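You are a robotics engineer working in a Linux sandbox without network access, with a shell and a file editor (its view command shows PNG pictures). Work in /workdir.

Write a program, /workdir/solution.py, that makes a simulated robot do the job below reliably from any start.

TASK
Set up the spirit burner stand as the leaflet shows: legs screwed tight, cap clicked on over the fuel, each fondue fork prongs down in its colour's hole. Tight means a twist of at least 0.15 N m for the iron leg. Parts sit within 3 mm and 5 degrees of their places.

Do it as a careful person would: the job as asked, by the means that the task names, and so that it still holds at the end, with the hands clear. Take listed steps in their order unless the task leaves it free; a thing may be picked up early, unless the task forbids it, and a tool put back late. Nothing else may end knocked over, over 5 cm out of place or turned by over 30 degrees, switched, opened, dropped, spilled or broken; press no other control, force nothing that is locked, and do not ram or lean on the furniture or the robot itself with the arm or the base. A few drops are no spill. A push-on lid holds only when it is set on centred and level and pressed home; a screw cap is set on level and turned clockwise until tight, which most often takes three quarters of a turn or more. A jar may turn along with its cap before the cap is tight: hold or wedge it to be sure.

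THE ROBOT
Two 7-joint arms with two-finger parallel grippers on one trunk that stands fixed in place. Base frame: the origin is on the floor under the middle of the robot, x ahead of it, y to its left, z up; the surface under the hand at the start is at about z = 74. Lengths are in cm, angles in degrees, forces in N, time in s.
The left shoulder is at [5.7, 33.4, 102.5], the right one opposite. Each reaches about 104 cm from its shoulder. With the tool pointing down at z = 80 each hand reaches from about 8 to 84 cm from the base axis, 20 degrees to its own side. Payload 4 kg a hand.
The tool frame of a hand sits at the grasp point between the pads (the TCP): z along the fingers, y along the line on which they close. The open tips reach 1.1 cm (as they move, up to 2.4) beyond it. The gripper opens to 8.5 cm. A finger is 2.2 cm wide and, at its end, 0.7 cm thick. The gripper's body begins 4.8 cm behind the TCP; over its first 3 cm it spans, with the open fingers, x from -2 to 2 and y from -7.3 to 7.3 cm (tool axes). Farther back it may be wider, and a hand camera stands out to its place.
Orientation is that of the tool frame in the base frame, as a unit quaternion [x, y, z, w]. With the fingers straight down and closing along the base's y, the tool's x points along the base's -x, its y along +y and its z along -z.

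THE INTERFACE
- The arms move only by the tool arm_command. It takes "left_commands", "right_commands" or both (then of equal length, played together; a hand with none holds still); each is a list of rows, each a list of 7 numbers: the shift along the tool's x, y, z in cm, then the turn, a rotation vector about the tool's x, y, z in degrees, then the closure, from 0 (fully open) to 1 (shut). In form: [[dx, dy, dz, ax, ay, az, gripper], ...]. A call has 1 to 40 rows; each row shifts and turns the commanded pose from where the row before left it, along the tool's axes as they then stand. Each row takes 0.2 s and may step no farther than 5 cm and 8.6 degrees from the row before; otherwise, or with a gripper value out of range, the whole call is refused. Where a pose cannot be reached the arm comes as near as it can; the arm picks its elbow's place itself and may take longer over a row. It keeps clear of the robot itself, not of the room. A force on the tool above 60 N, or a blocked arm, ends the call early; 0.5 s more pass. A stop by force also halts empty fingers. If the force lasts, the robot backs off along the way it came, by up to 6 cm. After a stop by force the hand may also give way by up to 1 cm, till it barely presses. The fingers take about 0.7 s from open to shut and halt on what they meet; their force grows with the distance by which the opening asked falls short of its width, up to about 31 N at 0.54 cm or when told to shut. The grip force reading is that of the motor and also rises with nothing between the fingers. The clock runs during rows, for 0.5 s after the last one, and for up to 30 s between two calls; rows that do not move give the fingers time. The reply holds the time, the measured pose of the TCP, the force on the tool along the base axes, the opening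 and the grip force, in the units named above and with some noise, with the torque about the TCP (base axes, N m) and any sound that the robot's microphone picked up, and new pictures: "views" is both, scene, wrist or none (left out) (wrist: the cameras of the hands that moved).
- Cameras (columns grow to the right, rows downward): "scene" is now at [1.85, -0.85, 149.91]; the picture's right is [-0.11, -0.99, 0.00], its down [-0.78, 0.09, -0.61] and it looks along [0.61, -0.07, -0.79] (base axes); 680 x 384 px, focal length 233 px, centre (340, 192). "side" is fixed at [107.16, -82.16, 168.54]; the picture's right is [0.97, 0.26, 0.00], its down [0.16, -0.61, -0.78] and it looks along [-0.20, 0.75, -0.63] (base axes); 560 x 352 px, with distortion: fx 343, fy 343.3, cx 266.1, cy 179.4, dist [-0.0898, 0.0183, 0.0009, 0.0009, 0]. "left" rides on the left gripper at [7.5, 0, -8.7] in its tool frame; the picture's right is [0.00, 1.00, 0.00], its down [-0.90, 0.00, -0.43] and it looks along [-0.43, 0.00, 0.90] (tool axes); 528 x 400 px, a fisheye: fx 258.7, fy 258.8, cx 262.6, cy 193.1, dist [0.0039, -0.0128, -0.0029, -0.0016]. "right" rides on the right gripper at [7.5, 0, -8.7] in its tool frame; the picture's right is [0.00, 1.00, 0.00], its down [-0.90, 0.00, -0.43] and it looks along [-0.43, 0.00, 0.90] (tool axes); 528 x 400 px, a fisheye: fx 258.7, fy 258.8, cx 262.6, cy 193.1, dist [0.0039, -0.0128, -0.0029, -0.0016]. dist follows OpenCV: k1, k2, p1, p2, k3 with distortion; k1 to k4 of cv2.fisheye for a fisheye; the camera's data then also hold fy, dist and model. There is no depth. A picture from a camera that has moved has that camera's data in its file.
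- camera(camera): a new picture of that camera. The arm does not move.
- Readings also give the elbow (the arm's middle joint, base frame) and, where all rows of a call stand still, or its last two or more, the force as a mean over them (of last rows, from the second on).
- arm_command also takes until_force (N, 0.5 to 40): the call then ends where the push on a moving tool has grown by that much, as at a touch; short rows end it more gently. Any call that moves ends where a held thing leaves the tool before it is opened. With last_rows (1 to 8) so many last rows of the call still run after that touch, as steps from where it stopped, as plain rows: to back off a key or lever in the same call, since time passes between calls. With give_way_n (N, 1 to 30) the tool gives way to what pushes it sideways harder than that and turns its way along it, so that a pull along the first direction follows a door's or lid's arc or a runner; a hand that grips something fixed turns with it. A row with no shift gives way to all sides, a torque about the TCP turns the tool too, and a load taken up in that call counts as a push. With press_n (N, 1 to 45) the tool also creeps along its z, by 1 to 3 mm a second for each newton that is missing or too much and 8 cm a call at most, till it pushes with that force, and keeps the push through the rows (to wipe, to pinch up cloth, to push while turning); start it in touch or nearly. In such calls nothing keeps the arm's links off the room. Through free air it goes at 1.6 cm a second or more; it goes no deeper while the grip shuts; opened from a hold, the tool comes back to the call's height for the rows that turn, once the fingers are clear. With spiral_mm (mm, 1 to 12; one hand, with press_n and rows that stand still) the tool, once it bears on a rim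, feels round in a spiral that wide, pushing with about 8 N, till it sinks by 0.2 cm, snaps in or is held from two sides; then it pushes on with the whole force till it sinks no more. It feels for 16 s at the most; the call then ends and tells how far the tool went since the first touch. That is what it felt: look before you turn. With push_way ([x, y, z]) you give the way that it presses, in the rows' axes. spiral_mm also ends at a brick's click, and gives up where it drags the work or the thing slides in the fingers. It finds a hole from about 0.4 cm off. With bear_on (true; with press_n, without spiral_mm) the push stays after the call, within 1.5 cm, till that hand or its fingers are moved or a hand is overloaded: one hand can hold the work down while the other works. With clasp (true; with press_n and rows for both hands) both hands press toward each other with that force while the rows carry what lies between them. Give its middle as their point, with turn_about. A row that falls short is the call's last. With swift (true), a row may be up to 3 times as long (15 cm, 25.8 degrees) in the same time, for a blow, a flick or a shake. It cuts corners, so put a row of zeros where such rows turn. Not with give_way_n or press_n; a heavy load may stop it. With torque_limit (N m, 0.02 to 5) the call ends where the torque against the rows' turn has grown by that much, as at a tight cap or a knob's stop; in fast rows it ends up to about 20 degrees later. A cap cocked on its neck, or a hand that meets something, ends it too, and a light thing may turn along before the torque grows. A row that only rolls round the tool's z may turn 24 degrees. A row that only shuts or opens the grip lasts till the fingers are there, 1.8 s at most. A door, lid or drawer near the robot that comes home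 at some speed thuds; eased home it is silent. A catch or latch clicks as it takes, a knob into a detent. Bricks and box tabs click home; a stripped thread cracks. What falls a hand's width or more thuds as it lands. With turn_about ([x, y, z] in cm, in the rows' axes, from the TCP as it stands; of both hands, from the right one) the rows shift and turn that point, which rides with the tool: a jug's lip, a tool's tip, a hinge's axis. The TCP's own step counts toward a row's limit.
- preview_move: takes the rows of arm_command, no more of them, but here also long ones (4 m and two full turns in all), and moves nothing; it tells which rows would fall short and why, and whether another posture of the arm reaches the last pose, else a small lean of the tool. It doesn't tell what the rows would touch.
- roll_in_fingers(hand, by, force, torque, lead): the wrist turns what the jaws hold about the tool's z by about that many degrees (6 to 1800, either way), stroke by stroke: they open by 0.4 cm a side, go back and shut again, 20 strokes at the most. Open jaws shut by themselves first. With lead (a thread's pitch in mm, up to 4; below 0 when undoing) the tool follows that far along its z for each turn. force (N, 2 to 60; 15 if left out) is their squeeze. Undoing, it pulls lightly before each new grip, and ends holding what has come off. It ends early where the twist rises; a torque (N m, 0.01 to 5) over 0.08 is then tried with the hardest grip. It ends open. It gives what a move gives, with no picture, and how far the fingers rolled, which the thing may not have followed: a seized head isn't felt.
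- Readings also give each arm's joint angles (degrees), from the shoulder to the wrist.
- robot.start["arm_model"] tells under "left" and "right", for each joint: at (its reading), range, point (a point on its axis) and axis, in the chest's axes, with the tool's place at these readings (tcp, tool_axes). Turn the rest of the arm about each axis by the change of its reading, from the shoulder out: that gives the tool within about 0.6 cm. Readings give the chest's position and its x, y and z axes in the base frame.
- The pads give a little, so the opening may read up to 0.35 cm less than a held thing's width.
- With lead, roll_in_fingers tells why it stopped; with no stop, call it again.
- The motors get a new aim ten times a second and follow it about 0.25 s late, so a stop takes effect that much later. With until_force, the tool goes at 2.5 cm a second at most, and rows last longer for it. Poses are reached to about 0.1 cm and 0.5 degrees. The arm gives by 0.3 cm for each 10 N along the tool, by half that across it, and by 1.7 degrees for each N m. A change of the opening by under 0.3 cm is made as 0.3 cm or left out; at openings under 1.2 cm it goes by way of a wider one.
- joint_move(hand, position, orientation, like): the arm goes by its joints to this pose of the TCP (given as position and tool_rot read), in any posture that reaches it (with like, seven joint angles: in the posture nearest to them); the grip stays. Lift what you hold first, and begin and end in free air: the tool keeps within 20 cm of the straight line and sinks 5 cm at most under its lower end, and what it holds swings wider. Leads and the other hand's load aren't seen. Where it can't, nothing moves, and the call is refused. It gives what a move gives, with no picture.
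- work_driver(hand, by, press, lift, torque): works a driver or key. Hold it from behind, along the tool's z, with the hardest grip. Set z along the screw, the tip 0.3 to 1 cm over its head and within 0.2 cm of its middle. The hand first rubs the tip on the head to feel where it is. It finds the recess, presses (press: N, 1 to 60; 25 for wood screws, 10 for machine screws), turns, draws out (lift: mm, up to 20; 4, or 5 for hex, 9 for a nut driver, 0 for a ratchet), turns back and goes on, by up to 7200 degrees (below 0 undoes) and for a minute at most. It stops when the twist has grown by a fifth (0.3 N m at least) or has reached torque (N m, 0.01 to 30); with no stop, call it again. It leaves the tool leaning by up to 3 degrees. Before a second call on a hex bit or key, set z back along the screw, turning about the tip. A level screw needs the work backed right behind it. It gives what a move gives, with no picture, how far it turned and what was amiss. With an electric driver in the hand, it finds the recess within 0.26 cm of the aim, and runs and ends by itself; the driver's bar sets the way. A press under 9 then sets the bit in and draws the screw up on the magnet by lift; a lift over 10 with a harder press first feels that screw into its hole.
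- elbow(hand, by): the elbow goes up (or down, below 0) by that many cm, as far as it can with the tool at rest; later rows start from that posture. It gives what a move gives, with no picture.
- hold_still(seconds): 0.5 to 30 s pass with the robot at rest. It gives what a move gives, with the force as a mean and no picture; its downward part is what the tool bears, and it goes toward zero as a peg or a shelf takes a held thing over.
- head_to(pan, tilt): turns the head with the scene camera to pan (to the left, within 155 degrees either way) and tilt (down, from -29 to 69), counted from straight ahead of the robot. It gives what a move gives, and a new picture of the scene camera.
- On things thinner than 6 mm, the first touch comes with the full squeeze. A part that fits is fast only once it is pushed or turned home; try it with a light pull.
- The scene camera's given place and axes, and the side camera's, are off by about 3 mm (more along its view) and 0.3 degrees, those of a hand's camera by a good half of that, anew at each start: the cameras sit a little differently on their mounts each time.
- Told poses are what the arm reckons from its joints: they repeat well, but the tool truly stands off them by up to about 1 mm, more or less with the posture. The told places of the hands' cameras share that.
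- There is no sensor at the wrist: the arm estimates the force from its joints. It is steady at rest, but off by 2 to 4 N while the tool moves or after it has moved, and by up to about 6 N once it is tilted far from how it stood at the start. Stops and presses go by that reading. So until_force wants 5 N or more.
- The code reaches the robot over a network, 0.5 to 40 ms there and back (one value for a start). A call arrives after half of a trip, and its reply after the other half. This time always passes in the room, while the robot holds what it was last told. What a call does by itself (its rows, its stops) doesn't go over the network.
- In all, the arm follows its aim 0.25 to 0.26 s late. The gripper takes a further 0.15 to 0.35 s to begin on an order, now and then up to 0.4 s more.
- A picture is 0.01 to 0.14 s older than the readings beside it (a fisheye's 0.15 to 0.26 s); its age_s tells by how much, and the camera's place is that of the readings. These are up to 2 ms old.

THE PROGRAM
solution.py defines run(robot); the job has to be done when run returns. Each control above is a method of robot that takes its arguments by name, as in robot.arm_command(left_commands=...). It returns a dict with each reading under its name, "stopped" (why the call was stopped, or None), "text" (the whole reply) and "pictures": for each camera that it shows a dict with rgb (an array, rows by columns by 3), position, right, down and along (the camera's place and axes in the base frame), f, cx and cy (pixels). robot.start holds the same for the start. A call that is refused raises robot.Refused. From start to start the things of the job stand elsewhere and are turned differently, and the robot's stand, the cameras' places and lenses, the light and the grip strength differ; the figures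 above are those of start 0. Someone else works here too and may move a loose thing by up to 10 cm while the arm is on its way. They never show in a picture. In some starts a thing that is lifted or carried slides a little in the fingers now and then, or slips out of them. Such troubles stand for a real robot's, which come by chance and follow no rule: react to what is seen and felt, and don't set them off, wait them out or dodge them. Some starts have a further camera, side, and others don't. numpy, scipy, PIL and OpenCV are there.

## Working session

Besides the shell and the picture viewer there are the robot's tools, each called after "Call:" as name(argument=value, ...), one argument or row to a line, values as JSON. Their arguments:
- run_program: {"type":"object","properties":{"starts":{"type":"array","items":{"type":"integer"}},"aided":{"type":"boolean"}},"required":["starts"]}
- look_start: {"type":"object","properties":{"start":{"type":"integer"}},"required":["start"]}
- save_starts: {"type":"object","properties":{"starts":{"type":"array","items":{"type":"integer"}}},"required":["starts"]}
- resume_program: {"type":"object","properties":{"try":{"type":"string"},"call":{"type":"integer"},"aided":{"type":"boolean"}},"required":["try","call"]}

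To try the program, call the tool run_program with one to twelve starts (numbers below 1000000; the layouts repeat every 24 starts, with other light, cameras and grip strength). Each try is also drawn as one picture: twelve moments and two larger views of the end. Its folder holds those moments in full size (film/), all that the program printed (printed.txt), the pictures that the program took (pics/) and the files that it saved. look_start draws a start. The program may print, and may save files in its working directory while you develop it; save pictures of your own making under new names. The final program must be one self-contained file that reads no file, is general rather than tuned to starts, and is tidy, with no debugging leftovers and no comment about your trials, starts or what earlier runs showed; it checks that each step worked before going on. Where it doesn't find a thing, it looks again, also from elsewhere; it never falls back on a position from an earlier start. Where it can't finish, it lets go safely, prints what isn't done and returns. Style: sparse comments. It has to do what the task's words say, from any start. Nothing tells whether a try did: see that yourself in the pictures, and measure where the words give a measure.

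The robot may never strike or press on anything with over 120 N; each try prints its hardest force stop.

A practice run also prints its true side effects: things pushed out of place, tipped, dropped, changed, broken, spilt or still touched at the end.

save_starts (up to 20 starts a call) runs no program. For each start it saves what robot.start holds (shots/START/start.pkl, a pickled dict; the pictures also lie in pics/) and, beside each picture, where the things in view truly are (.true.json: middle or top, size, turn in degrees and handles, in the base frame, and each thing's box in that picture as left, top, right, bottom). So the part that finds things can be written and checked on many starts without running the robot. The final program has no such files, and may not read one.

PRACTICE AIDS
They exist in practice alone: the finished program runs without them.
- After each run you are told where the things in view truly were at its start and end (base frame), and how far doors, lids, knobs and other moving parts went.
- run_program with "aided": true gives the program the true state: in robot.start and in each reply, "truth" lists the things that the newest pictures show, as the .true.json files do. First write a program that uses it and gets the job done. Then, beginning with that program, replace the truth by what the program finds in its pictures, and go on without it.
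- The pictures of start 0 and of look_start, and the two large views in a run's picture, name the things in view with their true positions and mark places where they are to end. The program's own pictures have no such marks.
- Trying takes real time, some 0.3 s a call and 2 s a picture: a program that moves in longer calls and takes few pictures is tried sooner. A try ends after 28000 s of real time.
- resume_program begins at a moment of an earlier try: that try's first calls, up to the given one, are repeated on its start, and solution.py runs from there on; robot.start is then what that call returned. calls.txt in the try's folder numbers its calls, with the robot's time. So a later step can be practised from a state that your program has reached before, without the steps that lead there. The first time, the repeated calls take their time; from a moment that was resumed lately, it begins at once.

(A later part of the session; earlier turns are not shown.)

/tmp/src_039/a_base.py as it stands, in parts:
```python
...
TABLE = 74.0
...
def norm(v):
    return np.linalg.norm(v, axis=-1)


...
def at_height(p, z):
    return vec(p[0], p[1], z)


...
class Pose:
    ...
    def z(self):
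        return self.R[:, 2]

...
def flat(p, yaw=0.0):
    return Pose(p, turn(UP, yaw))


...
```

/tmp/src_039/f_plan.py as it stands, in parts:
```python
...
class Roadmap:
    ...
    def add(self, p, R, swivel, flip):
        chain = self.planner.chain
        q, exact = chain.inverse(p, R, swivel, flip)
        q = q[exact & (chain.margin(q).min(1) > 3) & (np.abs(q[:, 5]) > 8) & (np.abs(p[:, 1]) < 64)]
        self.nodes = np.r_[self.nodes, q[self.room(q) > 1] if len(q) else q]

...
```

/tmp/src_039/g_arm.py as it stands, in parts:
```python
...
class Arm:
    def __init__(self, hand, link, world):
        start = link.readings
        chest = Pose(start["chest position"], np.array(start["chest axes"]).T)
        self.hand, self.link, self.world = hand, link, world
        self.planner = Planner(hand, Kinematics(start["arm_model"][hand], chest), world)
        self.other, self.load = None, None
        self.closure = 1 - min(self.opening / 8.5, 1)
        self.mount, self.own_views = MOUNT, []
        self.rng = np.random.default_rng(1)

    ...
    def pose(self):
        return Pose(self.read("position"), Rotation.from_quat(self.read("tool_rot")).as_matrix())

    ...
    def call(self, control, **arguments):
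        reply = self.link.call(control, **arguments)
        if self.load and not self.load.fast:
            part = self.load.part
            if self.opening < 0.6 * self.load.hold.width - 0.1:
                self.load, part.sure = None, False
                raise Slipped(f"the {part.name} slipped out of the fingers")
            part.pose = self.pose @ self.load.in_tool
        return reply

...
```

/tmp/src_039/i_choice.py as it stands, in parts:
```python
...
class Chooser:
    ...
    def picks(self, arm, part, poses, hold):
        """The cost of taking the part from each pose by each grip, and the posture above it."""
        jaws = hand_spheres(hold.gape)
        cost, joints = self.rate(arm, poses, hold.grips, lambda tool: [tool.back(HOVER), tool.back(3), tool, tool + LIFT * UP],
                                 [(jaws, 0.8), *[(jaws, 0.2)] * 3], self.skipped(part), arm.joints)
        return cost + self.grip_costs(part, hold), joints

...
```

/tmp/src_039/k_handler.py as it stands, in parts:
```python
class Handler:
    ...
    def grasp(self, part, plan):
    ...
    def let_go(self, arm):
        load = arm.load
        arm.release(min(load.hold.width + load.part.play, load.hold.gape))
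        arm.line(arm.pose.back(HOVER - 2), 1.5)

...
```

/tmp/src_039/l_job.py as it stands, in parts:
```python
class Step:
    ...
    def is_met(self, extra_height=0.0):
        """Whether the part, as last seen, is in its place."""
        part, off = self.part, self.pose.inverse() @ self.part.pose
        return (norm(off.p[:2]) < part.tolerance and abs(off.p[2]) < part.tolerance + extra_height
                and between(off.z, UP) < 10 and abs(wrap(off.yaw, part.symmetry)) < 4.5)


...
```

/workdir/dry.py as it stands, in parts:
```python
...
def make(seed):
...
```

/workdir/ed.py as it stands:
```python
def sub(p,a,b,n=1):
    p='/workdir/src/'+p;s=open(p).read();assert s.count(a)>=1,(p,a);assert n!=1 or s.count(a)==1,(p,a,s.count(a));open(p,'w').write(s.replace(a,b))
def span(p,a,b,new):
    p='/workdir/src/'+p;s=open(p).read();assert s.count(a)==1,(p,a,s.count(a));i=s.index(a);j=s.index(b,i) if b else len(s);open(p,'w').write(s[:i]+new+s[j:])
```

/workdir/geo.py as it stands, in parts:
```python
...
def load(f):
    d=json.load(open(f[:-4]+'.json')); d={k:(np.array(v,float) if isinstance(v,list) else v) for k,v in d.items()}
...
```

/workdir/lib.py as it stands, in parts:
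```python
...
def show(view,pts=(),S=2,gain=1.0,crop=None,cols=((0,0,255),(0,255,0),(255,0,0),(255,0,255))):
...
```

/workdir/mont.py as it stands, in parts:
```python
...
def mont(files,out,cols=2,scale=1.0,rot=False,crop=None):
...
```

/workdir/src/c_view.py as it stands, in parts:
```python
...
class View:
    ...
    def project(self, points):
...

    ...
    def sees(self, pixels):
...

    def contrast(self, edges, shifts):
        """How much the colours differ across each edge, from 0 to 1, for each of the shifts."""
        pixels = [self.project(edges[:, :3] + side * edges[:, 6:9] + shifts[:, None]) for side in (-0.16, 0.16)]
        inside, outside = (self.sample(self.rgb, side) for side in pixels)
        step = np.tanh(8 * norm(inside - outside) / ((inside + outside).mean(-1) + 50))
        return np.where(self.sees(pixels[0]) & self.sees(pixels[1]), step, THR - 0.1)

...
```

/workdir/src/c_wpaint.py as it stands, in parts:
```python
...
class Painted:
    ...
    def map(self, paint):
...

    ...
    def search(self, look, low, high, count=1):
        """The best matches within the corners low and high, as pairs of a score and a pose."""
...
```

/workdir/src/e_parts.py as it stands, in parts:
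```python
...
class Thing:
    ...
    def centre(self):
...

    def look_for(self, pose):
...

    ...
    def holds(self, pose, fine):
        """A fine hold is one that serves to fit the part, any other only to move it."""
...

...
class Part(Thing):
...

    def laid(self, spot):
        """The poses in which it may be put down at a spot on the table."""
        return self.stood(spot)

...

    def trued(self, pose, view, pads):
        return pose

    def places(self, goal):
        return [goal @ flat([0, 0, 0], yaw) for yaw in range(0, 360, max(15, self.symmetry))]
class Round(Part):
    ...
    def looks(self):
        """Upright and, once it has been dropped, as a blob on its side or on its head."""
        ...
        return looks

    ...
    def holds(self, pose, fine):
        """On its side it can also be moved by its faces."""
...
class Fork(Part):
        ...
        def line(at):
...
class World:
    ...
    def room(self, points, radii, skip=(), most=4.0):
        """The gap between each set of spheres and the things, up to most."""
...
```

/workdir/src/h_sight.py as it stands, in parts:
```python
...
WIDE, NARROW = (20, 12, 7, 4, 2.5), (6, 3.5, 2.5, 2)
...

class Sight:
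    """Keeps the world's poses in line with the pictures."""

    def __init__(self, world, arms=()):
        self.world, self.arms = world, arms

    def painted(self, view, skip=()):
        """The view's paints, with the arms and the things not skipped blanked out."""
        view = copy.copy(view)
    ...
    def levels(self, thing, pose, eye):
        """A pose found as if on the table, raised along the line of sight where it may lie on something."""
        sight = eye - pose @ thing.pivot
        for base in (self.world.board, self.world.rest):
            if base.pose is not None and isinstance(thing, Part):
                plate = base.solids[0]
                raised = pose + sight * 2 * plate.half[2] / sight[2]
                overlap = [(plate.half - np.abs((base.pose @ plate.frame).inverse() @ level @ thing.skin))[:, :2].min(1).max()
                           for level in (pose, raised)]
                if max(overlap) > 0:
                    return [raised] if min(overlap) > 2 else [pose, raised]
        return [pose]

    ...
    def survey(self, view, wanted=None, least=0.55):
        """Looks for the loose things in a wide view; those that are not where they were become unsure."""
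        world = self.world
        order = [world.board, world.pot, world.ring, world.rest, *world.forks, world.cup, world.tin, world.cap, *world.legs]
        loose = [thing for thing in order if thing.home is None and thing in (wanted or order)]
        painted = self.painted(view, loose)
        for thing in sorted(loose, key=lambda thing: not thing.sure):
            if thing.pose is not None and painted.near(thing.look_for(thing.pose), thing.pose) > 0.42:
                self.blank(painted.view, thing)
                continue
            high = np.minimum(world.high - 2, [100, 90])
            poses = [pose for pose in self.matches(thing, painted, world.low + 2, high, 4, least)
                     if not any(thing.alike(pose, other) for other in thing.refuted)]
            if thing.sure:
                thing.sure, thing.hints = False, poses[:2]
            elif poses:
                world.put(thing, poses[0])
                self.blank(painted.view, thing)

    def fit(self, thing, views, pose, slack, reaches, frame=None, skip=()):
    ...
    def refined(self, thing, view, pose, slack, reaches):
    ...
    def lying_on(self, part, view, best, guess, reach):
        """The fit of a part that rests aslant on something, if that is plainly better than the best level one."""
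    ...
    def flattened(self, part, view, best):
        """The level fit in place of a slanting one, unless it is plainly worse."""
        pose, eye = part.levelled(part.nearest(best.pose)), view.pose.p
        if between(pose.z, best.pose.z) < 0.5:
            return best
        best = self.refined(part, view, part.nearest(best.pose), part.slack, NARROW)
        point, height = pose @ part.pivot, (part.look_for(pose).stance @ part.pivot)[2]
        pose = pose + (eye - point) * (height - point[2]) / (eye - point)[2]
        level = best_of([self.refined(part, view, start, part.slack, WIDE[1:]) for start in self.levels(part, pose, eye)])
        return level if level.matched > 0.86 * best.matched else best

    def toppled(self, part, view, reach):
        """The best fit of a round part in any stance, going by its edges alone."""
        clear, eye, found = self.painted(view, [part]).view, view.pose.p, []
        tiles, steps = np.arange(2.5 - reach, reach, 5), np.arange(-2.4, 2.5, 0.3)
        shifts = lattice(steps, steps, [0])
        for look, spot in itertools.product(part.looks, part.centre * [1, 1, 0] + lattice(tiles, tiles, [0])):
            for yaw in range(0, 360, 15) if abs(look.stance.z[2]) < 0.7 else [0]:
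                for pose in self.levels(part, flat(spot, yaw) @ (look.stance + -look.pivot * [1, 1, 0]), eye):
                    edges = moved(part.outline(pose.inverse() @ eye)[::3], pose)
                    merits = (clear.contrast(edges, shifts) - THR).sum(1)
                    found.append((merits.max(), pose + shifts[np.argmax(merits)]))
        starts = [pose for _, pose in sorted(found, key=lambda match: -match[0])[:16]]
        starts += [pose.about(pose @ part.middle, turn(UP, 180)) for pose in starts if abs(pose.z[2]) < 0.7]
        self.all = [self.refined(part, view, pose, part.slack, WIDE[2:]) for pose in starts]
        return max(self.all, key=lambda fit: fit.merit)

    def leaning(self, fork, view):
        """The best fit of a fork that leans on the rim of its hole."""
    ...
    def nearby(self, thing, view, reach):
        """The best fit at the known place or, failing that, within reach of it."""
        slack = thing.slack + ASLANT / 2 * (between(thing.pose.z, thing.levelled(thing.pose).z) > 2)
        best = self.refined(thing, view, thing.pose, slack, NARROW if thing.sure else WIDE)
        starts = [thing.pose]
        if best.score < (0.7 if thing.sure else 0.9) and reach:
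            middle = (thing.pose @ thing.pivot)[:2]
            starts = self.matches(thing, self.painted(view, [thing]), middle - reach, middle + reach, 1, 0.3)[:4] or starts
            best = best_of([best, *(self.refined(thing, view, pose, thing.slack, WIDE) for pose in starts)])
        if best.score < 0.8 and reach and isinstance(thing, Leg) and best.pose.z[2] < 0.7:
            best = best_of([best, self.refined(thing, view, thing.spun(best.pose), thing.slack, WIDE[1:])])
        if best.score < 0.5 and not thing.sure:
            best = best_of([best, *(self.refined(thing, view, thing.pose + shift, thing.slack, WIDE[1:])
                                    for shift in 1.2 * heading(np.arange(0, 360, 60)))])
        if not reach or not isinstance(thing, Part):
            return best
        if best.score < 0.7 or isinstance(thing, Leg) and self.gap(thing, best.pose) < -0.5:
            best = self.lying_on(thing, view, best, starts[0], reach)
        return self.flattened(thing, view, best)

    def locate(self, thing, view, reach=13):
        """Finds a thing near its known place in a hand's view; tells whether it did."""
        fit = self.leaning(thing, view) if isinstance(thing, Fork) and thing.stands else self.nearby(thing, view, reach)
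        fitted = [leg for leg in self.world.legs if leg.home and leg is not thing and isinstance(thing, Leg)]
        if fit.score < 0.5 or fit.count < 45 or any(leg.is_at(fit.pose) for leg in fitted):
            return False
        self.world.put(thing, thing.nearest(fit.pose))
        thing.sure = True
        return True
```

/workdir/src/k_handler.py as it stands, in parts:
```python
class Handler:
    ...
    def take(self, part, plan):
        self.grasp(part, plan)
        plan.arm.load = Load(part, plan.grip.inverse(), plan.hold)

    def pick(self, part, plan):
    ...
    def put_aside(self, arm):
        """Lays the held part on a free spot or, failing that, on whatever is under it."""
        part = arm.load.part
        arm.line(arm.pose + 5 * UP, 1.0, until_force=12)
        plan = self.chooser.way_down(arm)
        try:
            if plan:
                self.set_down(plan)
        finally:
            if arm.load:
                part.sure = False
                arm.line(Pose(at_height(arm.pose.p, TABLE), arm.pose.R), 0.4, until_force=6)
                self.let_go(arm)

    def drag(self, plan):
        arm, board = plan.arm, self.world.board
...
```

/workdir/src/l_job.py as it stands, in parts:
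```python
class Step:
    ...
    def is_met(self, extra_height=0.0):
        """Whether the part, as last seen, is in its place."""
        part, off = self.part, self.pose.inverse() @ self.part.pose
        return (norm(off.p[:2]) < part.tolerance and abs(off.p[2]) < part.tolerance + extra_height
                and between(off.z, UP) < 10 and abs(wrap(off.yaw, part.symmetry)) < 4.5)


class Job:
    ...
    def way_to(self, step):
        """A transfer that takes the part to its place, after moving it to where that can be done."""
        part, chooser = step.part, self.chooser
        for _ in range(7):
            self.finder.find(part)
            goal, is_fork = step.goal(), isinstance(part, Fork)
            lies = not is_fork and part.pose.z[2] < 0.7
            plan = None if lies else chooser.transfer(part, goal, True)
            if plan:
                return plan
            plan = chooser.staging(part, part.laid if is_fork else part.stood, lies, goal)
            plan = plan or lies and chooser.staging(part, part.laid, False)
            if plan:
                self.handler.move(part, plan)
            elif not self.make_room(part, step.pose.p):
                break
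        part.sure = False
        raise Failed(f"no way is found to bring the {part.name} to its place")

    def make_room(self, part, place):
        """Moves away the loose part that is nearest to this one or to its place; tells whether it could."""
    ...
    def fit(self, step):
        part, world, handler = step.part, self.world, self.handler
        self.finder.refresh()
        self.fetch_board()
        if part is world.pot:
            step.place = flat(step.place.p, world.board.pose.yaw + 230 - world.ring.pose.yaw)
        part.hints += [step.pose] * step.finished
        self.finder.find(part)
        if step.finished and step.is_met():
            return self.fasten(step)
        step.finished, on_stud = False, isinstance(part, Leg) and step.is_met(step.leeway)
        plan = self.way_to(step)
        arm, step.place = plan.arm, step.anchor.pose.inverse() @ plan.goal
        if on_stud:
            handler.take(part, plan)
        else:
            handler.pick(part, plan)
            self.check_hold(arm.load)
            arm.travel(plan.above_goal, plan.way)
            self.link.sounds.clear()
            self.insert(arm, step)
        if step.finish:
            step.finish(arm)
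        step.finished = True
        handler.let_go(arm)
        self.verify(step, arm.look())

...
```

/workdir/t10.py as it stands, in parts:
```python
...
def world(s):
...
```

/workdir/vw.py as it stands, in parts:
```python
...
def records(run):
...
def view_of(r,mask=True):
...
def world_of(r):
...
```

```bash
cd /workdir && PYTHONPATH=. python - <<'EOF'
from ed import *
sub('c_view.py','step, THR - 0.1)','step, 0.3)')
sub('h_sight.py','- THR)','- 0.4)')
sub('h_sight.py','''        self.all = [self.refined(part, view, pose, part.slack, WIDE[2:]) for pose in starts]
        return max(self.all, key=lambda fit: fit.merit)
''','''        return max((self.refined(part, view, pose, part.slack, WIDE[2:]) for pose in starts), key=lambda fit: fit.merit)
''')
sub('h_sight.py','''        if best.score < (0.7 if thing.sure else 0.9) and reach:
''','''        if thing.upset and reach:
            other = self.toppled(thing, view, 5 if thing.sure and best.score > 0.7 else reach)
            best = other if other.merit > best.merit + 15 * thing.sure else best
        elif best.score < (0.7 if thing.sure else 0.9) and reach:
''')
sub('e_parts.py','''    def trued(self, pose, view, pads):
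        return pose

''','''    def dropped(self):
        self.sure = False

    def trued(self, pose, view, pads):
        return pose

''')
sub('e_parts.py','''    def laid(self, spot):
        if self.pose.z[2] > 0.7:
''','''    def dropped(self):
        self.sure, self.upset, self.pose = False, True, flat(at_height(self.centre, TABLE))

    def laid(self, spot):
        if self.pose.z[2] > 0.7:
''')
sub('g_arm.py','''                self.load, part.sure = None, False
''','''                self.load = None
                part.dropped()
''')
sub('k_handler.py','''                part.sure = False
                arm.line(Pose(at_height(arm.pose.p, TABLE), arm.pose.R), 0.4, until_force=6)
                self.let_go(arm)
''','''                arm.line(Pose(at_height(arm.pose.p, TABLE), arm.pose.R), 0.4, until_force=6)
                self.let_go(arm)
                part.dropped()
''')
sub('k_handler.py','''        self.grasp(part, plan)
        plan.arm.load =''','''        self.grasp(part, plan)
        part.upset &= bool(part.pose.z[2] < 0.7)
        plan.arm.load =''')
sub('l_job.py','''        if step.finished and step.is_met():''','''        if (step.finished or not step.finish) and step.is_met():''')
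sub('l_job.py','''abs(off.p[2]) < part.tolerance + extra_height''','''-part.tolerance - 0.1 < off.p[2] < part.tolerance + extra_height''')
EOF
cat > t72.py <<'EOF'
from vw import *
for s in (3,13,16,35):
    R=pickle.load(open(f'runs/039_start{s}/wide.pkl','rb'))
    for k,r in enumerate([r for r in R if r['kind']=='wide']):
        v=view_of(r);line=f"{s} {r['n']} {'head' if v.lens is None else 'hand'}"
        if v.lens is None: v.tool=None
        for name in ('burner cup','fuel tin','burner cap'):
            r['name']=name;w,p=world_of(r);w.low,w.high=r['bounds'];S=Sight(w);p.upset=True
            if s==35 and name=='fuel tin': continue
            c=p.centre; z=p.pose.z[2]; p.pose=None; p.sure=False
            if not v.sees(v.project(c)): line+=f" | {name[-3:]} --              "; continue
            P=S.painted(v,[p]); M=sorted([m for l in p.looks for m in P.search(l,w.low+2,np.minimum(w.high-2,[100,90]),4)],key=lambda m:-m[0])
            good=[sc for sc,q in M if norm((q@p.middle-c)[:2])<4]; bad=[sc for sc,q in M if norm((q@p.middle-c)[:2])>=4]
            line+=f" | {name[-3:]} z{z:+.0f} {max(good,default=0):.2f} vs {max(bad,default=0):.2f}"
        if line.count('--')<3-(s==35): print(line)
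EOF
python t72.py
```

```text
3 227 head | cup z+0 0.99 vs 0.52 | tin z+0 0.99 vs 0.89 | cap z+0 0.99 vs 0.89
3 229 head | cup z+0 0.99 vs 0.52 | tin z+0 0.99 vs 0.89 | cap z+0 0.98 vs 0.96
3 231 head | cup z+0 0.99 vs 0.57 | tin z+0 0.99 vs 0.80 | cap z+0 0.99 vs 0.92
3 237 hand | cup --               | tin z+0 0.99 vs 0.99 | cap --              
3 240 hand | cup z+0 0.99 vs 0.52 | tin z+0 0.99 vs 0.76 | cap z+0 0.97 vs 0.92
3 243 hand | cup z+0 0.90 vs 0.54 | tin z+0 0.99 vs 0.96 | cap --              
3 248 hand | cup z+0 0.99 vs 0.52 | tin --               | cap z+0 0.99 vs 0.87
3 251 hand | cup z+0 0.80 vs 0.52 | tin z+0 0.99 vs 0.90 | cap z+0 0.99 vs 0.91
3 355 head | cup z-1 0.99 vs 0.52 | tin z+0 0.99 vs 0.90 | cap z-1 0.99 vs 0.90
3 357 head | cup z-1 0.99 vs 0.54 | tin z+0 0.99 vs 0.90 | cap z-1 0.99 vs 0.90
3 359 head | cup z-1 0.99 vs 0.52 | tin z+0 0.99 vs 0.78 | cap z-1 0.99 vs 0.78
3 365 hand | cup --               | tin z+0 0.99 vs 0.99 | cap --              
3 368 hand | cup z-1 0.99 vs 0.52 | tin z+0 0.99 vs 0.76 | cap z-1 0.99 vs 0.84
3 371 hand | cup z-1 0.99 vs 0.53 | tin z+0 0.99 vs 0.96 | cap --              
3 376 hand | cup z-1 0.99 vs 0.52 | tin --               | cap z-1 0.99 vs 0.86
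3 379 hand | cup z-1 0.00 vs 0.52 | tin z+0 0.99 vs 0.90 | cap z-1 0.90 vs 0.89
13 219 head | cup z+0 0.99 vs 0.61 | tin z+0 0.96 vs 0.97 | cap z+0 0.99 vs 0.91
13 221 head | cup z+0 0.99 vs 0.52 | tin z+0 0.97 vs 0.93 | cap z+0 0.99 vs 0.91
13 223 head | cup z+0 0.99 vs 0.59 | tin z+0 0.97 vs 0.88 | cap z+0 0.99 vs 0.92
13 226 hand | cup z+0 0.99 vs 0.58 | tin z+0 0.99 vs 0.87 | cap --              
13 229 hand | cup --               | tin z+0 0.99 vs 0.92 | cap z+0 0.89 vs 0.92
13 235 hand | cup z+0 0.83 vs 0.52 | tin z+0 0.99 vs 0.93 | cap z+0 0.99 vs 0.93
13 240 hand | cup --               | tin --               | cap z+0 0.94 vs 0.96
13 243 hand | cup --               | tin z+0 0.47 vs 0.83 | cap z+0 0.83 vs 0.84
13 360 head | cup z+0 0.99 vs 0.61 | tin z+0 0.99 vs 0.90 | cap z-1 0.99 vs 0.90
13 362 head | cup z+0 0.99 vs 0.94 | tin z+0 0.99 vs 0.90 | cap z-1 0.99 vs 0.90
13 364 head | cup z+0 0.99 vs 0.59 | tin z+0 0.99 vs 0.90 | cap z-1 0.99 vs 0.90
13 368 hand | cup z+0 0.94 vs 0.60 | tin z+0 0.99 vs 0.86 | cap --              
13 371 hand | cup z+0 0.87 vs 0.72 | tin z+0 0.99 vs 0.91 | cap --              
13 374 hand | cup --               | tin --               | cap z-1 0.99 vs 0.91
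13 377 hand | cup z+0 0.88 vs 0.52 | tin z+0 0.99 vs 0.93 | cap z-1 0.92 vs 0.94
13 382 hand | cup --               | tin --               | cap z-1 0.99 vs 0.86
13 385 hand | cup z+0 0.90 vs 0.71 | tin z+0 0.00 vs 0.86 | cap --              
16 219 head | cup z+0 0.94 vs 0.56 | tin z+0 0.99 vs 0.84 | cap z+0 0.99 vs 0.99
16 221 head | cup z+0 0.94 vs 0.61 | tin z+0 0.99 vs 0.84 | cap z+0 0.99 vs 0.84
16 223 head | cup z+0 0.94 vs 0.60 | tin z+0 0.99 vs 0.88 | cap z+0 0.99 vs 0.88
16 229 hand | cup z+0 0.99 vs 0.58 | tin z+0 0.99 vs 0.99 | cap --              
16 232 hand | cup z+0 0.99 vs 0.55 | tin z+0 0.99 vs 0.89 | cap z+0 0.99 vs 0.94
16 235 hand | cup --               | tin z+0 0.99 vs 0.82 | cap --              
16 240 hand | cup --               | tin --               | cap z+0 0.99 vs 0.78
16 243 hand | cup z+0 0.96 vs 0.52 | tin z+0 0.99 vs 0.84 | cap z+0 0.99 vs 0.84
16 248 head | cup z+0 0.94 vs 0.52 | tin z+0 0.99 vs 0.86 | cap z+0 0.99 vs 0.99
16 250 head | cup z+0 0.94 vs 0.57 | tin z+0 0.99 vs 0.84 | cap z+0 0.99 vs 0.85
16 252 head | cup z+0 0.94 vs 0.73 | tin z+0 0.97 vs 0.87 | cap z+0 0.99 vs 0.99
16 258 hand | cup z+0 0.99 vs 0.56 | tin z+0 0.99 vs 0.99 | cap --              
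16 261 hand | cup z+0 0.99 vs 0.61 | tin z+0 0.99 vs 0.87 | cap z+0 0.99 vs 0.92
16 264 hand | cup --               | tin z+0 0.99 vs 0.82 | cap --              
16 269 hand | cup --               | tin --               | cap z+0 0.99 vs 0.77
16 272 hand | cup z+0 0.98 vs 0.52 | tin z+0 0.99 vs 0.87 | cap z+0 0.99 vs 0.87
35 188 head | cup z+0 0.99 vs 0.63 | cap z+0 0.59 vs 0.99
35 190 head | cup z+0 0.99 vs 0.56 | cap z+0 0.56 vs 0.99
35 192 head | cup z+0 0.99 vs 0.63 | cap z+0 0.96 vs 0.99
35 198 hand | cup z+0 0.95 vs 0.68 | cap z+0 0.96 vs 0.92
35 204 hand | cup z+0 0.96 vs 0.83 | cap z+0 0.86 vs 0.81
35 209 hand | cup z+0 0.94 vs 0.83 | cap z+0 0.52 vs 0.81
35 212 hand | cup z+0 0.92 vs 0.92 | cap z+0 0.45 vs 0.81
35 326 head | cup z-1 0.99 vs 0.59 | cap z-1 0.72 vs 0.99
35 328 head | cup z-1 0.99 vs 0.57 | cap z-1 0.69 vs 0.99
35 330 head | cup z-1 0.99 vs 0.63 | cap z-1 0.67 vs 0.99
35 336 hand | cup z-1 0.99 vs 0.71 | cap --              
35 339 hand | cup --               | cap z-1 0.99 vs 0.80
35 342 hand | cup z-1 0.99 vs 0.80 | cap z-1 0.99 vs 0.99
35 347 hand | cup z-1 0.96 vs 0.91 | cap z-1 0.59 vs 0.86
35 350 hand | cup z-1 0.99 vs 0.92 | cap --              
```

```bash
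cd /workdir && PYTHONPATH=. python - <<'EOF'
from ed import *
sub('e_parts.py','''        self.sure, self.upset, self.pose = False, True, flat(at_height(self.centre, TABLE))
''','''        self.sure, self.upset, self.pose = False, True, flat(at_height(self.centre, TABLE))
        self.hints = [self.pose]
''')
sub('h_sight.py','''        loose = [thing for thing in order if thing.home is None and thing in (wanted or order)]
''','''        wanted = wanted or [thing for thing in order if thing is not world.rest or thing.pose is None]
        loose = [thing for thing in order if thing.home is None and thing in wanted]
''')
sub('h_sight.py','''        fit = self.leaning(thing, view) if''','''        if isinstance(thing, Fork) and not thing.sure:
            self.survey(view, [self.world.rest])
        fit = self.leaning(thing, view) if''')
EOF
cat > t73.py <<'EOF'
# replay: rest as surveyed from hand views of unsure forks
from vw import *
for run in sys.argv[1:]:
    R=records(run); s=int(run.split('start')[1]); seen=set(); out=[]
    T=[t for t in json.load(open(glob.glob(f'shots/{s%24}/pics/*scene.true.json')[0]))] if 0 else None
    for r in R:
        if r['kind']=='locate' and 'fork' in r['name'] and r['name'] not in seen:
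            seen.add(r['name']); v=view_of(r); w,p=world_of(r); S=Sight(w); was=w.rest.pose; w.rest.sure=False
            S.survey(v,[w.rest]); a=w.rest.pose; w.rest.pose=None; S.survey(v,[w.rest]); b=w.rest.pose
            out.append(f"{norm(a.p-was.p) if was else -1:.1f}/{norm(b.p-was.p) if b and was else -1:.1f}")
    print(run,was and was.p[:2],b and b.p[:2],out)
EOF
python t73.py $(ls runs | grep '^037_') $(ls runs | grep '^036_' | head -6)
```

```text
037_start121 [68.913 22.544] None ['0.0/1.4', '0.0/3.1', '0.0/1.3', '0.0/-1.0']
037_start122 [69.83  24.942] [71.884 22.638] ['0.0/2.3', '0.0/2.8', '0.0/3.1', '0.0/3.1']
037_start125 [60.789 19.464] [62.125 19.279] ['0.0/1.6', '0.0/1.4', '0.0/2.8', '0.0/1.3']
037_start126 [ 33.427 -52.728] None ['0.0/-1.0', '0.0/-1.0', '0.0/-1.0', '0.0/-1.0']
037_start127 [71.527 15.777] [70.99  14.076] ['0.0/0.9', '0.0/1.8', '0.0/2.0', '0.0/1.8']
037_start129 [68.326 24.257] [69.497 23.713] ['0.0/0.7', '0.0/0.6', '0.0/0.8', '0.0/1.3']
037_start132 [72.507 28.116] [74.397 27.577] ['0.0/1.1', '0.0/0.3', '0.0/0.4', '0.0/2.0']
037_start133 [69.53  23.953] [71.349 23.648] ['0.0/0.6', '0.0/5.3', '0.0/0.2', '0.0/1.8']
037_start137 [69.787 19.173] [70.411 18.694] ['0.0/2.4', '0.0/1.2', '0.0/2.6', '0.0/0.8']
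037_start139 [70.258 28.065] [70.785 26.738] ['0.0/0.6', '0.0/0.8', '0.0/0.5', '0.0/1.4']
```

```bash
cd /workdir && python - <<'EOF'
from vw import *
ims=[]
for run in ('037_start126','037_start121','037_start133'):
    R=records(run);seen=set()
    for r in R:
        if r['kind']=='locate' and 'fork' in r['name'] and r['name'] not in seen and len(seen)<2:
            seen.add(r['name']); v=view_of(r); w,p=world_of(r); S=Sight(w)
            P=S.painted(v,[w.rest]); M=P.search(w.rest.looks[0],w.low,w.high,3); print(run,r['n'],[(round(s,2),q.p[:2].round().tolist()) for s,q in M[:2]])
            ims+= [show(v,[],1,1.1), cv2.cvtColor((P.map('pine')*255*P.view.free).astype(np.uint8),cv2.COLOR_GRAY2BGR)]
mont(ims,'v/a.png',4)
EOF
```

```text
037_start126 50 [(np.float64(0.49), [68.0, 23.0]), (np.float64(0.47), [71.0, 22.0])]
037_start126 210 [(np.float64(0.4), [38.0, 57.0]), (np.float64(0.4), [92.0, -20.0])]
037_start121 49 [(np.float64(0.71), [70.0, 23.0]), (np.float64(0.67), [72.0, 23.0])]
037_start121 55 [(np.float64(0.68), [72.0, 23.0]), (np.float64(0.66), [70.0, 23.0])]
037_start133 48 [(np.float64(0.76), [70.0, 24.0]), (np.float64(0.75), [72.0, 24.0])]
037_start133 51 [(np.float64(0.68), [75.0, 24.0]), (np.float64(0.68), [72.0, 24.0])]
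```

View /workdir/v/a.png

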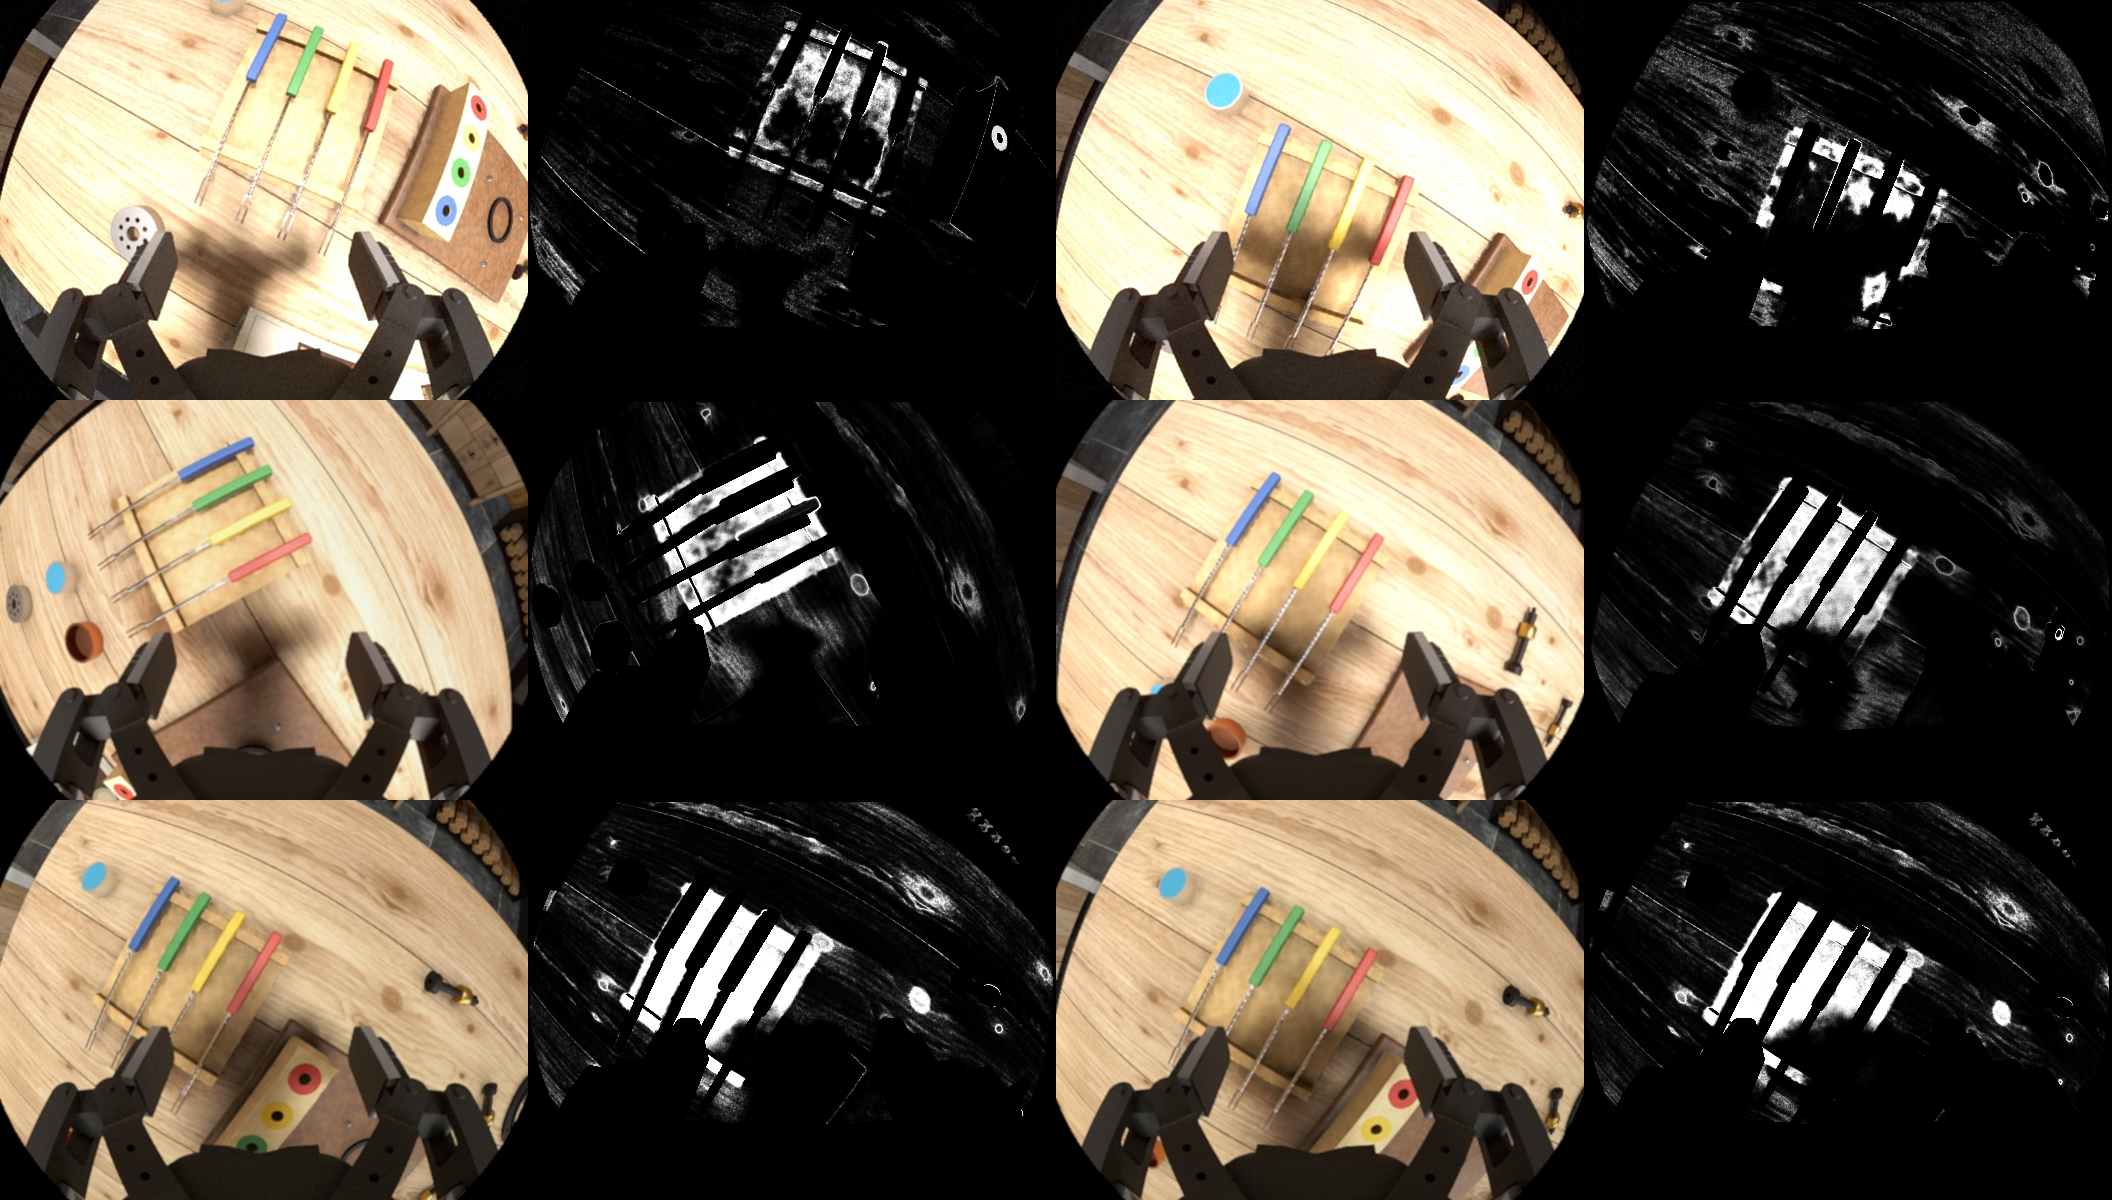

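```bash
cd /workdir && cat > t74.py <<'EOF'
from vw import *
for run in sys.argv[1:]:
    R=records(run); seen=set(); out=[]
    for r in R:
        if r['kind']=='locate' and 'fork' in r['name'] and r['name'] not in seen and r['score']>0.5:
            seen.add(r['name']); v=view_of(r); w,p=world_of(r); S=Sight(w); q=Pose(*r['pose']); p.pose=q
            if q.z[2]>0.5: continue
            pt=q@p.pivot; ray=(v.pose.p-pt)/(v.pose.p-pt)[2]
            f=[S.refined(p,v,q+ray*(h-pt[2]),p.slack,WIDE) for h in (74.55,76.1)]
            out.append(f"{f[0].score:.2f}<{f[1].score:.2f}"+("" if f[0].score<f[1].score else " !!"))
    print(run,out)
EOF
python t74.py $(ls runs | grep '^037_') $(ls runs | grep '^03[1-6]_' | head -14)
```

```text
037_start121 ['0.88<0.93', '0.87<0.99', '0.83<0.86', '0.78<0.82']
037_start122 ['0.87<0.96', '0.86<0.97', '0.82<0.94', '0.69<0.78']
037_start125 ['0.91<1.00', '0.91<1.00', '0.92<0.90 !!', '0.92<0.94']
037_start126 ['0.54<0.76', '0.79<0.84', '0.92<1.00', '0.90<0.99']
037_start127 ['0.91<1.00', '0.85<0.99', '0.89<1.00', '0.87<0.97']
037_start129 ['0.90<0.99', '0.90<0.97', '0.77<0.86', '0.77<0.87']
037_start132 ['0.89<0.95', '0.92<0.93', '0.91<0.98', '0.92<0.99']
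037_start133 ['0.80<0.93', '0.87<0.96', '0.86<0.96', '0.92<0.99']
037_start137 ['0.89<0.97', '0.88<0.96', '0.91<0.91 !!', '0.84<0.90']
037_start139 ['0.90<0.98', '0.69<0.91', '0.87<0.94', '0.88<0.96']
```

```bash
cd /workdir && PYTHONPATH=. python - <<'EOF'
from ed import *
sub('h_sight.py','''        wanted = wanted or [thing for thing in order if thing is not world.rest or thing.pose is None]
        loose = [thing for thing in order if thing.home is None and thing in wanted]
''','''        loose = [thing for thing in order if thing.home is None and thing in (wanted or order)]
''')
sub('h_sight.py','''        if isinstance(thing, Fork) and not thing.sure:
            self.survey(view, [self.world.rest])
''','')
sub('h_sight.py','''            best = self.lying_on(thing, view, best, starts[0], reach)
        return self.flattened(thing, view, best)
''','''            best = self.lying_on(thing, view, best, starts[0], reach)
        best = self.flattened(thing, view, best)
        if isinstance(thing, Fork):
            # On the table or on its rest: its size in the picture tells.
            height = TABLE + (2.1 if (best.pose @ thing.pivot)[2] < TABLE + 1.3 else 0.55)
            other = self.refined(thing, view, at_level(thing, best.pose, view.pose.p, height), thing.slack, WIDE[1:])
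            best = other if other.score > best.score + 0.05 else best
        return best
''')
sub('h_sight.py','''class Sight:''','''def at_level(thing, pose, eye, height):
    """The pose moved along the line of sight till the thing's pivot is at this height."""
    sight = eye - pose @ thing.pivot
    return pose + sight * (height - eye[2] + sight[2]) / sight[2]


class Sight:''')
sub('h_sight.py','''        sight = eye - pose @ thing.pivot
        for base''','''        for base''')
sub('h_sight.py','''raised = pose + sight * 2 * plate.half[2] / sight[2]''','''raised = at_level(thing, pose, eye, (pose @ thing.pivot)[2] + 2 * plate.half[2])''')
sub('h_sight.py','''        point, height = pose @ part.pivot, (part.look_for(pose).stance @ part.pivot)[2]
        pose = pose + (eye - point) * (height - point[2]) / (eye - point)[2]
''','''        pose = at_level(part, pose, eye, (part.look_for(pose).stance @ part.pivot)[2])
''')
EOF
cat t45.py | head -40; cat > t75.py <<'EOF'
# replay all lying-fork locates: level changes
from vw import *
n=0
for run in sys.argv[1:]:
    R=records(run); out=[]
    for k,r in enumerate(R):
        if r['kind']=='locate' and 'fork' in r['name'] and r['score']>0.5:
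            v=view_of(r); w,p=world_of(r); S=Sight(w); q=Pose(*r['pose']); p.pose=q
            if q.z[2]>0.2 or (q@p.pivot)[2]>77: continue
            pt=q@p.pivot; d=norm(v.pose.p-pt)
            a=S.refined(p,v,q,p.slack,NARROW); h=TABLE+(2.1 if pt[2]<75.3 else .55)
            b=S.refined(p,v,at_level(p,q,v.pose.p,h),p.slack,WIDE[1:]); n+=1
            if b.score>a.score+0.0: out.append(f"{r['n']} z{pt[2]:.1f} d{d:.0f} {a.score:.2f}/{a.count}<{b.score:.2f}")
    print(run,out)
print(n)
EOF
python t75.py $(ls runs | grep '^037_') $(ls runs | grep '^03[0-6]_' | head -14)
```

```text
# replay the locates of logged runs with the present code; report differences
from vw import *
n=0
for d in sorted(glob.glob(f'runs/{sys.argv[1]}*')):
    R=[r for r in records(d[5:]) if r['kind']=='locate']
    log=open(d+'/log.txt').read()
    for r in R:
        w,t=world_of(r)
        if not isinstance(t,Part) or isinstance(t,Fork) and t.stands: continue
        P=Pose(*r['pose'])
        tilted=between(P.z,t.levelled(P).z)>1
        if not(tilted or r['score']<.7): continue
        v=view_of(r);t.sure=False;t.pose=P;t0=time.time();f=Sight(w).nearby(t,v,13);n+=1
        key={'caquelon':'small caquelon'}.get(t.name,t.name.replace(' fork',' dipping fork'));key='iron leg' if isinstance(t,Leg) else key
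        def err(p):
            c=p@{Leg:4.7*UP,Fork:11*UP,Pot:vec(3.45,0,3.4)}.get(type(t),t.middle)
            return min([norm(c-x['centre']) for x in r['truth'] or [] if x['name']==key] or [99])
        tl=between(f.pose.z,t.levelled(f.pose).z)
        if tilted or tl>1 or abs(err(P)-err(f.pose))>.4 and f.score>.5:
            print(d[5:],r['n'],t.name,f"was {r['score']:.2f} e{err(P):.1f} t{between(P.z,t.levelled(P).z):.0f} now {f.score:.2f}/{f.count} e{err(f.pose):.1f} t{tl:.0f} {time.time()-t0:.0f}s",flush=True)
print(n)
037_start121 ['681 z76.1 d21 0.74/150<0.75', '763 z76.1 d16 0.75/115<0.80']
037_start122 []
037_start125 ['51 z76.1 d26 0.90/153<0.92', '1284 z76.1 d21 0.84/149<0.87']
037_start126 ['50 z74.6 d30 0.54/153<0.76', '210 z74.5 d25 0.82/153<0.84', '301 z74.5 d25 0.85/153<0.86', '385 z74.6 d26 0.71/139<0.81', '499 z74.6 d26 0.73/138<0.78', '553 z74.6 d25 0.73/140<0.92', '839 z74.6 d25 0.71/140<0.81', '898 z74.6 d25 0.69/153<0.86', '994 z74.5 d26 0.77/153<0.90', '1011 z74.5 d26 0.92/153<1.00', '1037 z74.5 d26 0.90/153<0.99', '1040 z74.5 d26 0.82/153<0.92', '1046 z74.6 d21 0.84/149<0.93', '1049 z74.6 d17 0.79/111<0.97', '1052 z74.6 d14 0.88/102<0.96', '1134 z74.6 d26 0.82/141<0.82', '1143 z74.6 d20 0.78/153<0.90', '1146 z74.6 d15 0.64/152<0.70', '1163 z74.5 d25 0.82/153<0.83', '1173 z74.6 d22 0.76/153<0.78', '1176 z74.6 d17 0.68/149<0.77', '1179 z74.6 d15 0.59/147<0.68', '1195 z74.5 d26 0.83/153<0.84', '1204 z74.6 d20 0.51/153<0.52', '1223 z74.5 d25 0.83/153<0.84', '1247 z74.5 d25 0.80/153<0.84', '1251 z74.6 d21 0.70/126<0.89', '1254 z74.6 d17 0.69/113<0.89', '1257 z74.6 d14 0.60/103<0.99', '1342 z74.6 d26 0.82/153<0.85', '1346 z74.6 d20 0.72/153<0.90', '1349 z74.6 d16 0.88/146<0.91', '1366 z74.6 d26 0.80/153<0.95', '1376 z74.6 d14 0.61/145<0.79', '1396 z74.6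 d19 0.53/150<0.76', '1401 z74.6 d20 0.77/153<0.84', '1404 z74.6 d16 0.57/129<0.82', '1407 z74.6 d14 0.55/101<0.85', '1432 z74.6 d20 0.76/153<0.86', '1435 z74.6 d16 0.71/129<0.78', '1464 z74.6 d20 0.76/153<0.82', '1467 z74.6 d16 0.67/129<0.74', '1563 z74.5 d26 0.90/153<0.99', '1567 z74.6 d20 0.87/153<0.90', '1570 z74.6 d15 0.87/149<0.90', '1573 z74.6 d13 0.65/135<0.89', '1602 z74.6 d16 0.82/129<0.84']
037_start127 ['656 z76.1 d21 0.83/151<0.83', '738 z76.1 d21 0.83/151<0.83']
037_start129 ['554 z76.1 d20 0.84/153<0.85', '557 z76.1 d16 0.79/149<0.79']
037_start132 []
037_start133 ['561 z76.1 d21 0.76/151<0.78', '653 z76.1 d20 0.81/153<0.82']
037_start137 ['784 z76.1 d21 0.81/150<0.85']
037_start139 ['597 z76.1 d19 0.86/153<0.88', '765 z76.1 d15 0.76/152<0.88']
030_start101 ['51 z76.1 d26 0.90/153<0.91', '899 z76.1 d20 0.84/153<0.89', '1225 z76.1 d20 0.90/153<0.92']
030_start104 []
030_start106 []
030_start110 ['551 z76.1 d21 0.78/152<0.80']
030_start112 []
030_start114 []
030_start117 []
030_start119 []
030_start96 ['762 z76.1 d12 0.94/99<0.94']
030_start97 []
539
```

```bash
cd /workdir && PYTHONPATH=. python - <<'EOF'
from ed import *
span('h_sight.py','''        if isinstance(thing, Fork):
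            # On the table''','''        return best

    def locate''','''        if isinstance(thing, Fork) and (best.pose @ thing.pivot)[2] < TABLE + 1:
            # It shows larger if it lies on a rest that has been overlooked.
            raised = self.refined(thing, view, at_level(thing, best.pose, view.pose.p, TABLE + 2.1), thing.slack, WIDE[1:])
            best = raised if raised.score > best.score + 0.06 else best
''')
EOF
./mk.sh 12 && sed -n 1,30p dry.py && timeout 500 python dry.py x 3 122 2>&1 | tail -8
```

```text
# dry.py first last: plans whole jobs on disturbed layouts, with parts teleported
from t10 import *
class FakeRobot:
    class Refused(Exception): pass
    def __init__(s,st): s.start=st
def make(seed):
    s=seed%24;rng=np.random.default_rng(seed);w0,_,_=world(s)
    job=Job(FakeRobot(start(s)));w=job.world;w.low,w.high=vec(24,-62),vec(104,66)
    for a in job.arms: job.link.readings[a.hand+'_joint angles']=a.planner.parked
    for t,u in zip(w.things,w0.things): t.pose,t.sure=u.pose,True
    for t in [*w.legs,w.cup,w.tin,w.cap,w.ring,w.pot]:
        old=t.pose;c=t.centre
        for _ in range(60):
            sh=(rng.random()<.35)*rng.uniform(2,8)*heading(rng.uniform(0,360))
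            p=old.about(c,turn(UP,rng.uniform(0,360) if isinstance(t,(Leg,Ring)) else rng.normal(0,15)))+sh
            P=p@t.skin
            if w.room(P[None],0.,[t])[0]>1.5 and (p@t.middle)[0]<max(c[0],88) and (P[:,:2]>w.low+2).all() and (P[:,:2]<w.high).all(): t.pose=p;break
    trail=[]
    def move(part,plan): trail.append(f'{plan.arm.hand[0].upper()}:{part.name[-5:]}>');part.pose=plan.goal
    def drag(plan): trail.append('DRAG');w.put(w.board,plan.goal)
    job.handler.move,job.handler.drag=move,drag
    job.finder.find=lambda t:None
    return job,trail
def play(seed,upto=12):
    job,trail=make(seed);w=job.world;t0=time.process_time();bad=None
    for step in job.steps[:upto]:
        try:
            job.fetch_board()
            if step.part is w.pot: step.place=flat(step.place.p,w.board.pose.yaw+230-w.ring.pose.yaw)
            plan=job.way_to(step)
3  FAIL no way is found to bring the burner cup to its place at [ 78. -37.  75.] dir 0 0s
122 r l l R:leg 1> R:leg 1> r R:leg 2> L:leg 2> r R:leg 3> R:leg 3> l r r L: fork> l L: fork> l L: fork> l L: fork> l  41s
```

```bash
cd /workdir && sed -n 125,140p runs/037_start122/calls.txt | cut -c1-160; grep -n "!!" runs/037_start122/log.txt | head -5; ls runs/037_start122
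```

```text
125 178.7 s arm_command
126 179.5 s arm_command
127 181.3 s arm_command
128 182.9 s arm_command
129 183.9 s hold_still
130 184.0 s camera
131 185.6 s joint_move
132 187.7 s arm_command
133 190.2 s arm_command
134 192.0 s joint_move
135 193.8 s joint_move
136 195.7 s joint_move
137 197.6 s joint_move
138 198.7 s head_to
139 198.7 s camera
140 200.5 s arm_command
40:[186s c131] !! 186 s: the fuel tin slipped out of the fingers
64:[354s c219] !! 354 s: the fingers missed the fuel tin
72:[406s c247] !! 406 s: the fingers missed the fuel tin
81:[465s c279] !! 465 s: the fingers missed the fuel tin
89:[515s c302] !! 515 s: the fuel tin has moved
calls.txt
film
film.png
log.txt
pics
printed.txt
solution.py
views.pkl
```

```bash
cd /workdir && sed -n 30,50p dry.py; python - <<'EOF'
import sys; sys.argv=['x','x']
from dry import *
job,trail=make(3); w=job.world
print([(t.name,t.centre[:2].round().tolist()) for t in w.things])
st=job.steps[0]
for a in job.arms:
    for h in w.cup.holds(w.cup.pose,False): print(np.isfinite(job.chooser.picks(a,w.cup,[w.cup.pose],h)[0]).sum())
print(w.room((w.cup.pose@w.cup.skin)[None],0.,[w.cup]))
EOF
```

```text
            plan=job.way_to(step)
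            step.place=step.anchor.pose.inverse()@plan.goal;step.part.pose=plan.goal;job.fasten(step);trail.append(plan.arm.hand[0])
        except Failed as e:
            bad=f'FAIL {e} at {step.part.centre.round()} dir {bearing(step.part.pose.z):.0f}';break
    return job,trail,bad,time.process_time()-t0
def one(seed):
    job,trail,bad,t=play(seed,int(os.environ.get('UPTO',12)))
    return f"{seed} {' '.join(trail)} {bad or ''} {t:.0f}s"
if __name__=='__main__':
    from multiprocessing import Pool
    seeds=range(int(sys.argv[1]),int(sys.argv[2])) if len(sys.argv)==3 else list(map(int,sys.argv[2:]))
    for l in Pool(2).imap(one,seeds): print(l,flush=True)Traceback (most recent call last):
  File "<stdin>", line 4, in <module>
  File "/workdir/src/e_parts.py", line 48, in centre
    return self.pose @ self.middle
           ~~~~~~~~~~^~~~~~~~~~~~~
ValueError: matmul: Input operand 0 does not have enough dimensions (has 0, gufunc core with signature (n?,k),(k,m?)->(n?,m?) requires 1)
```

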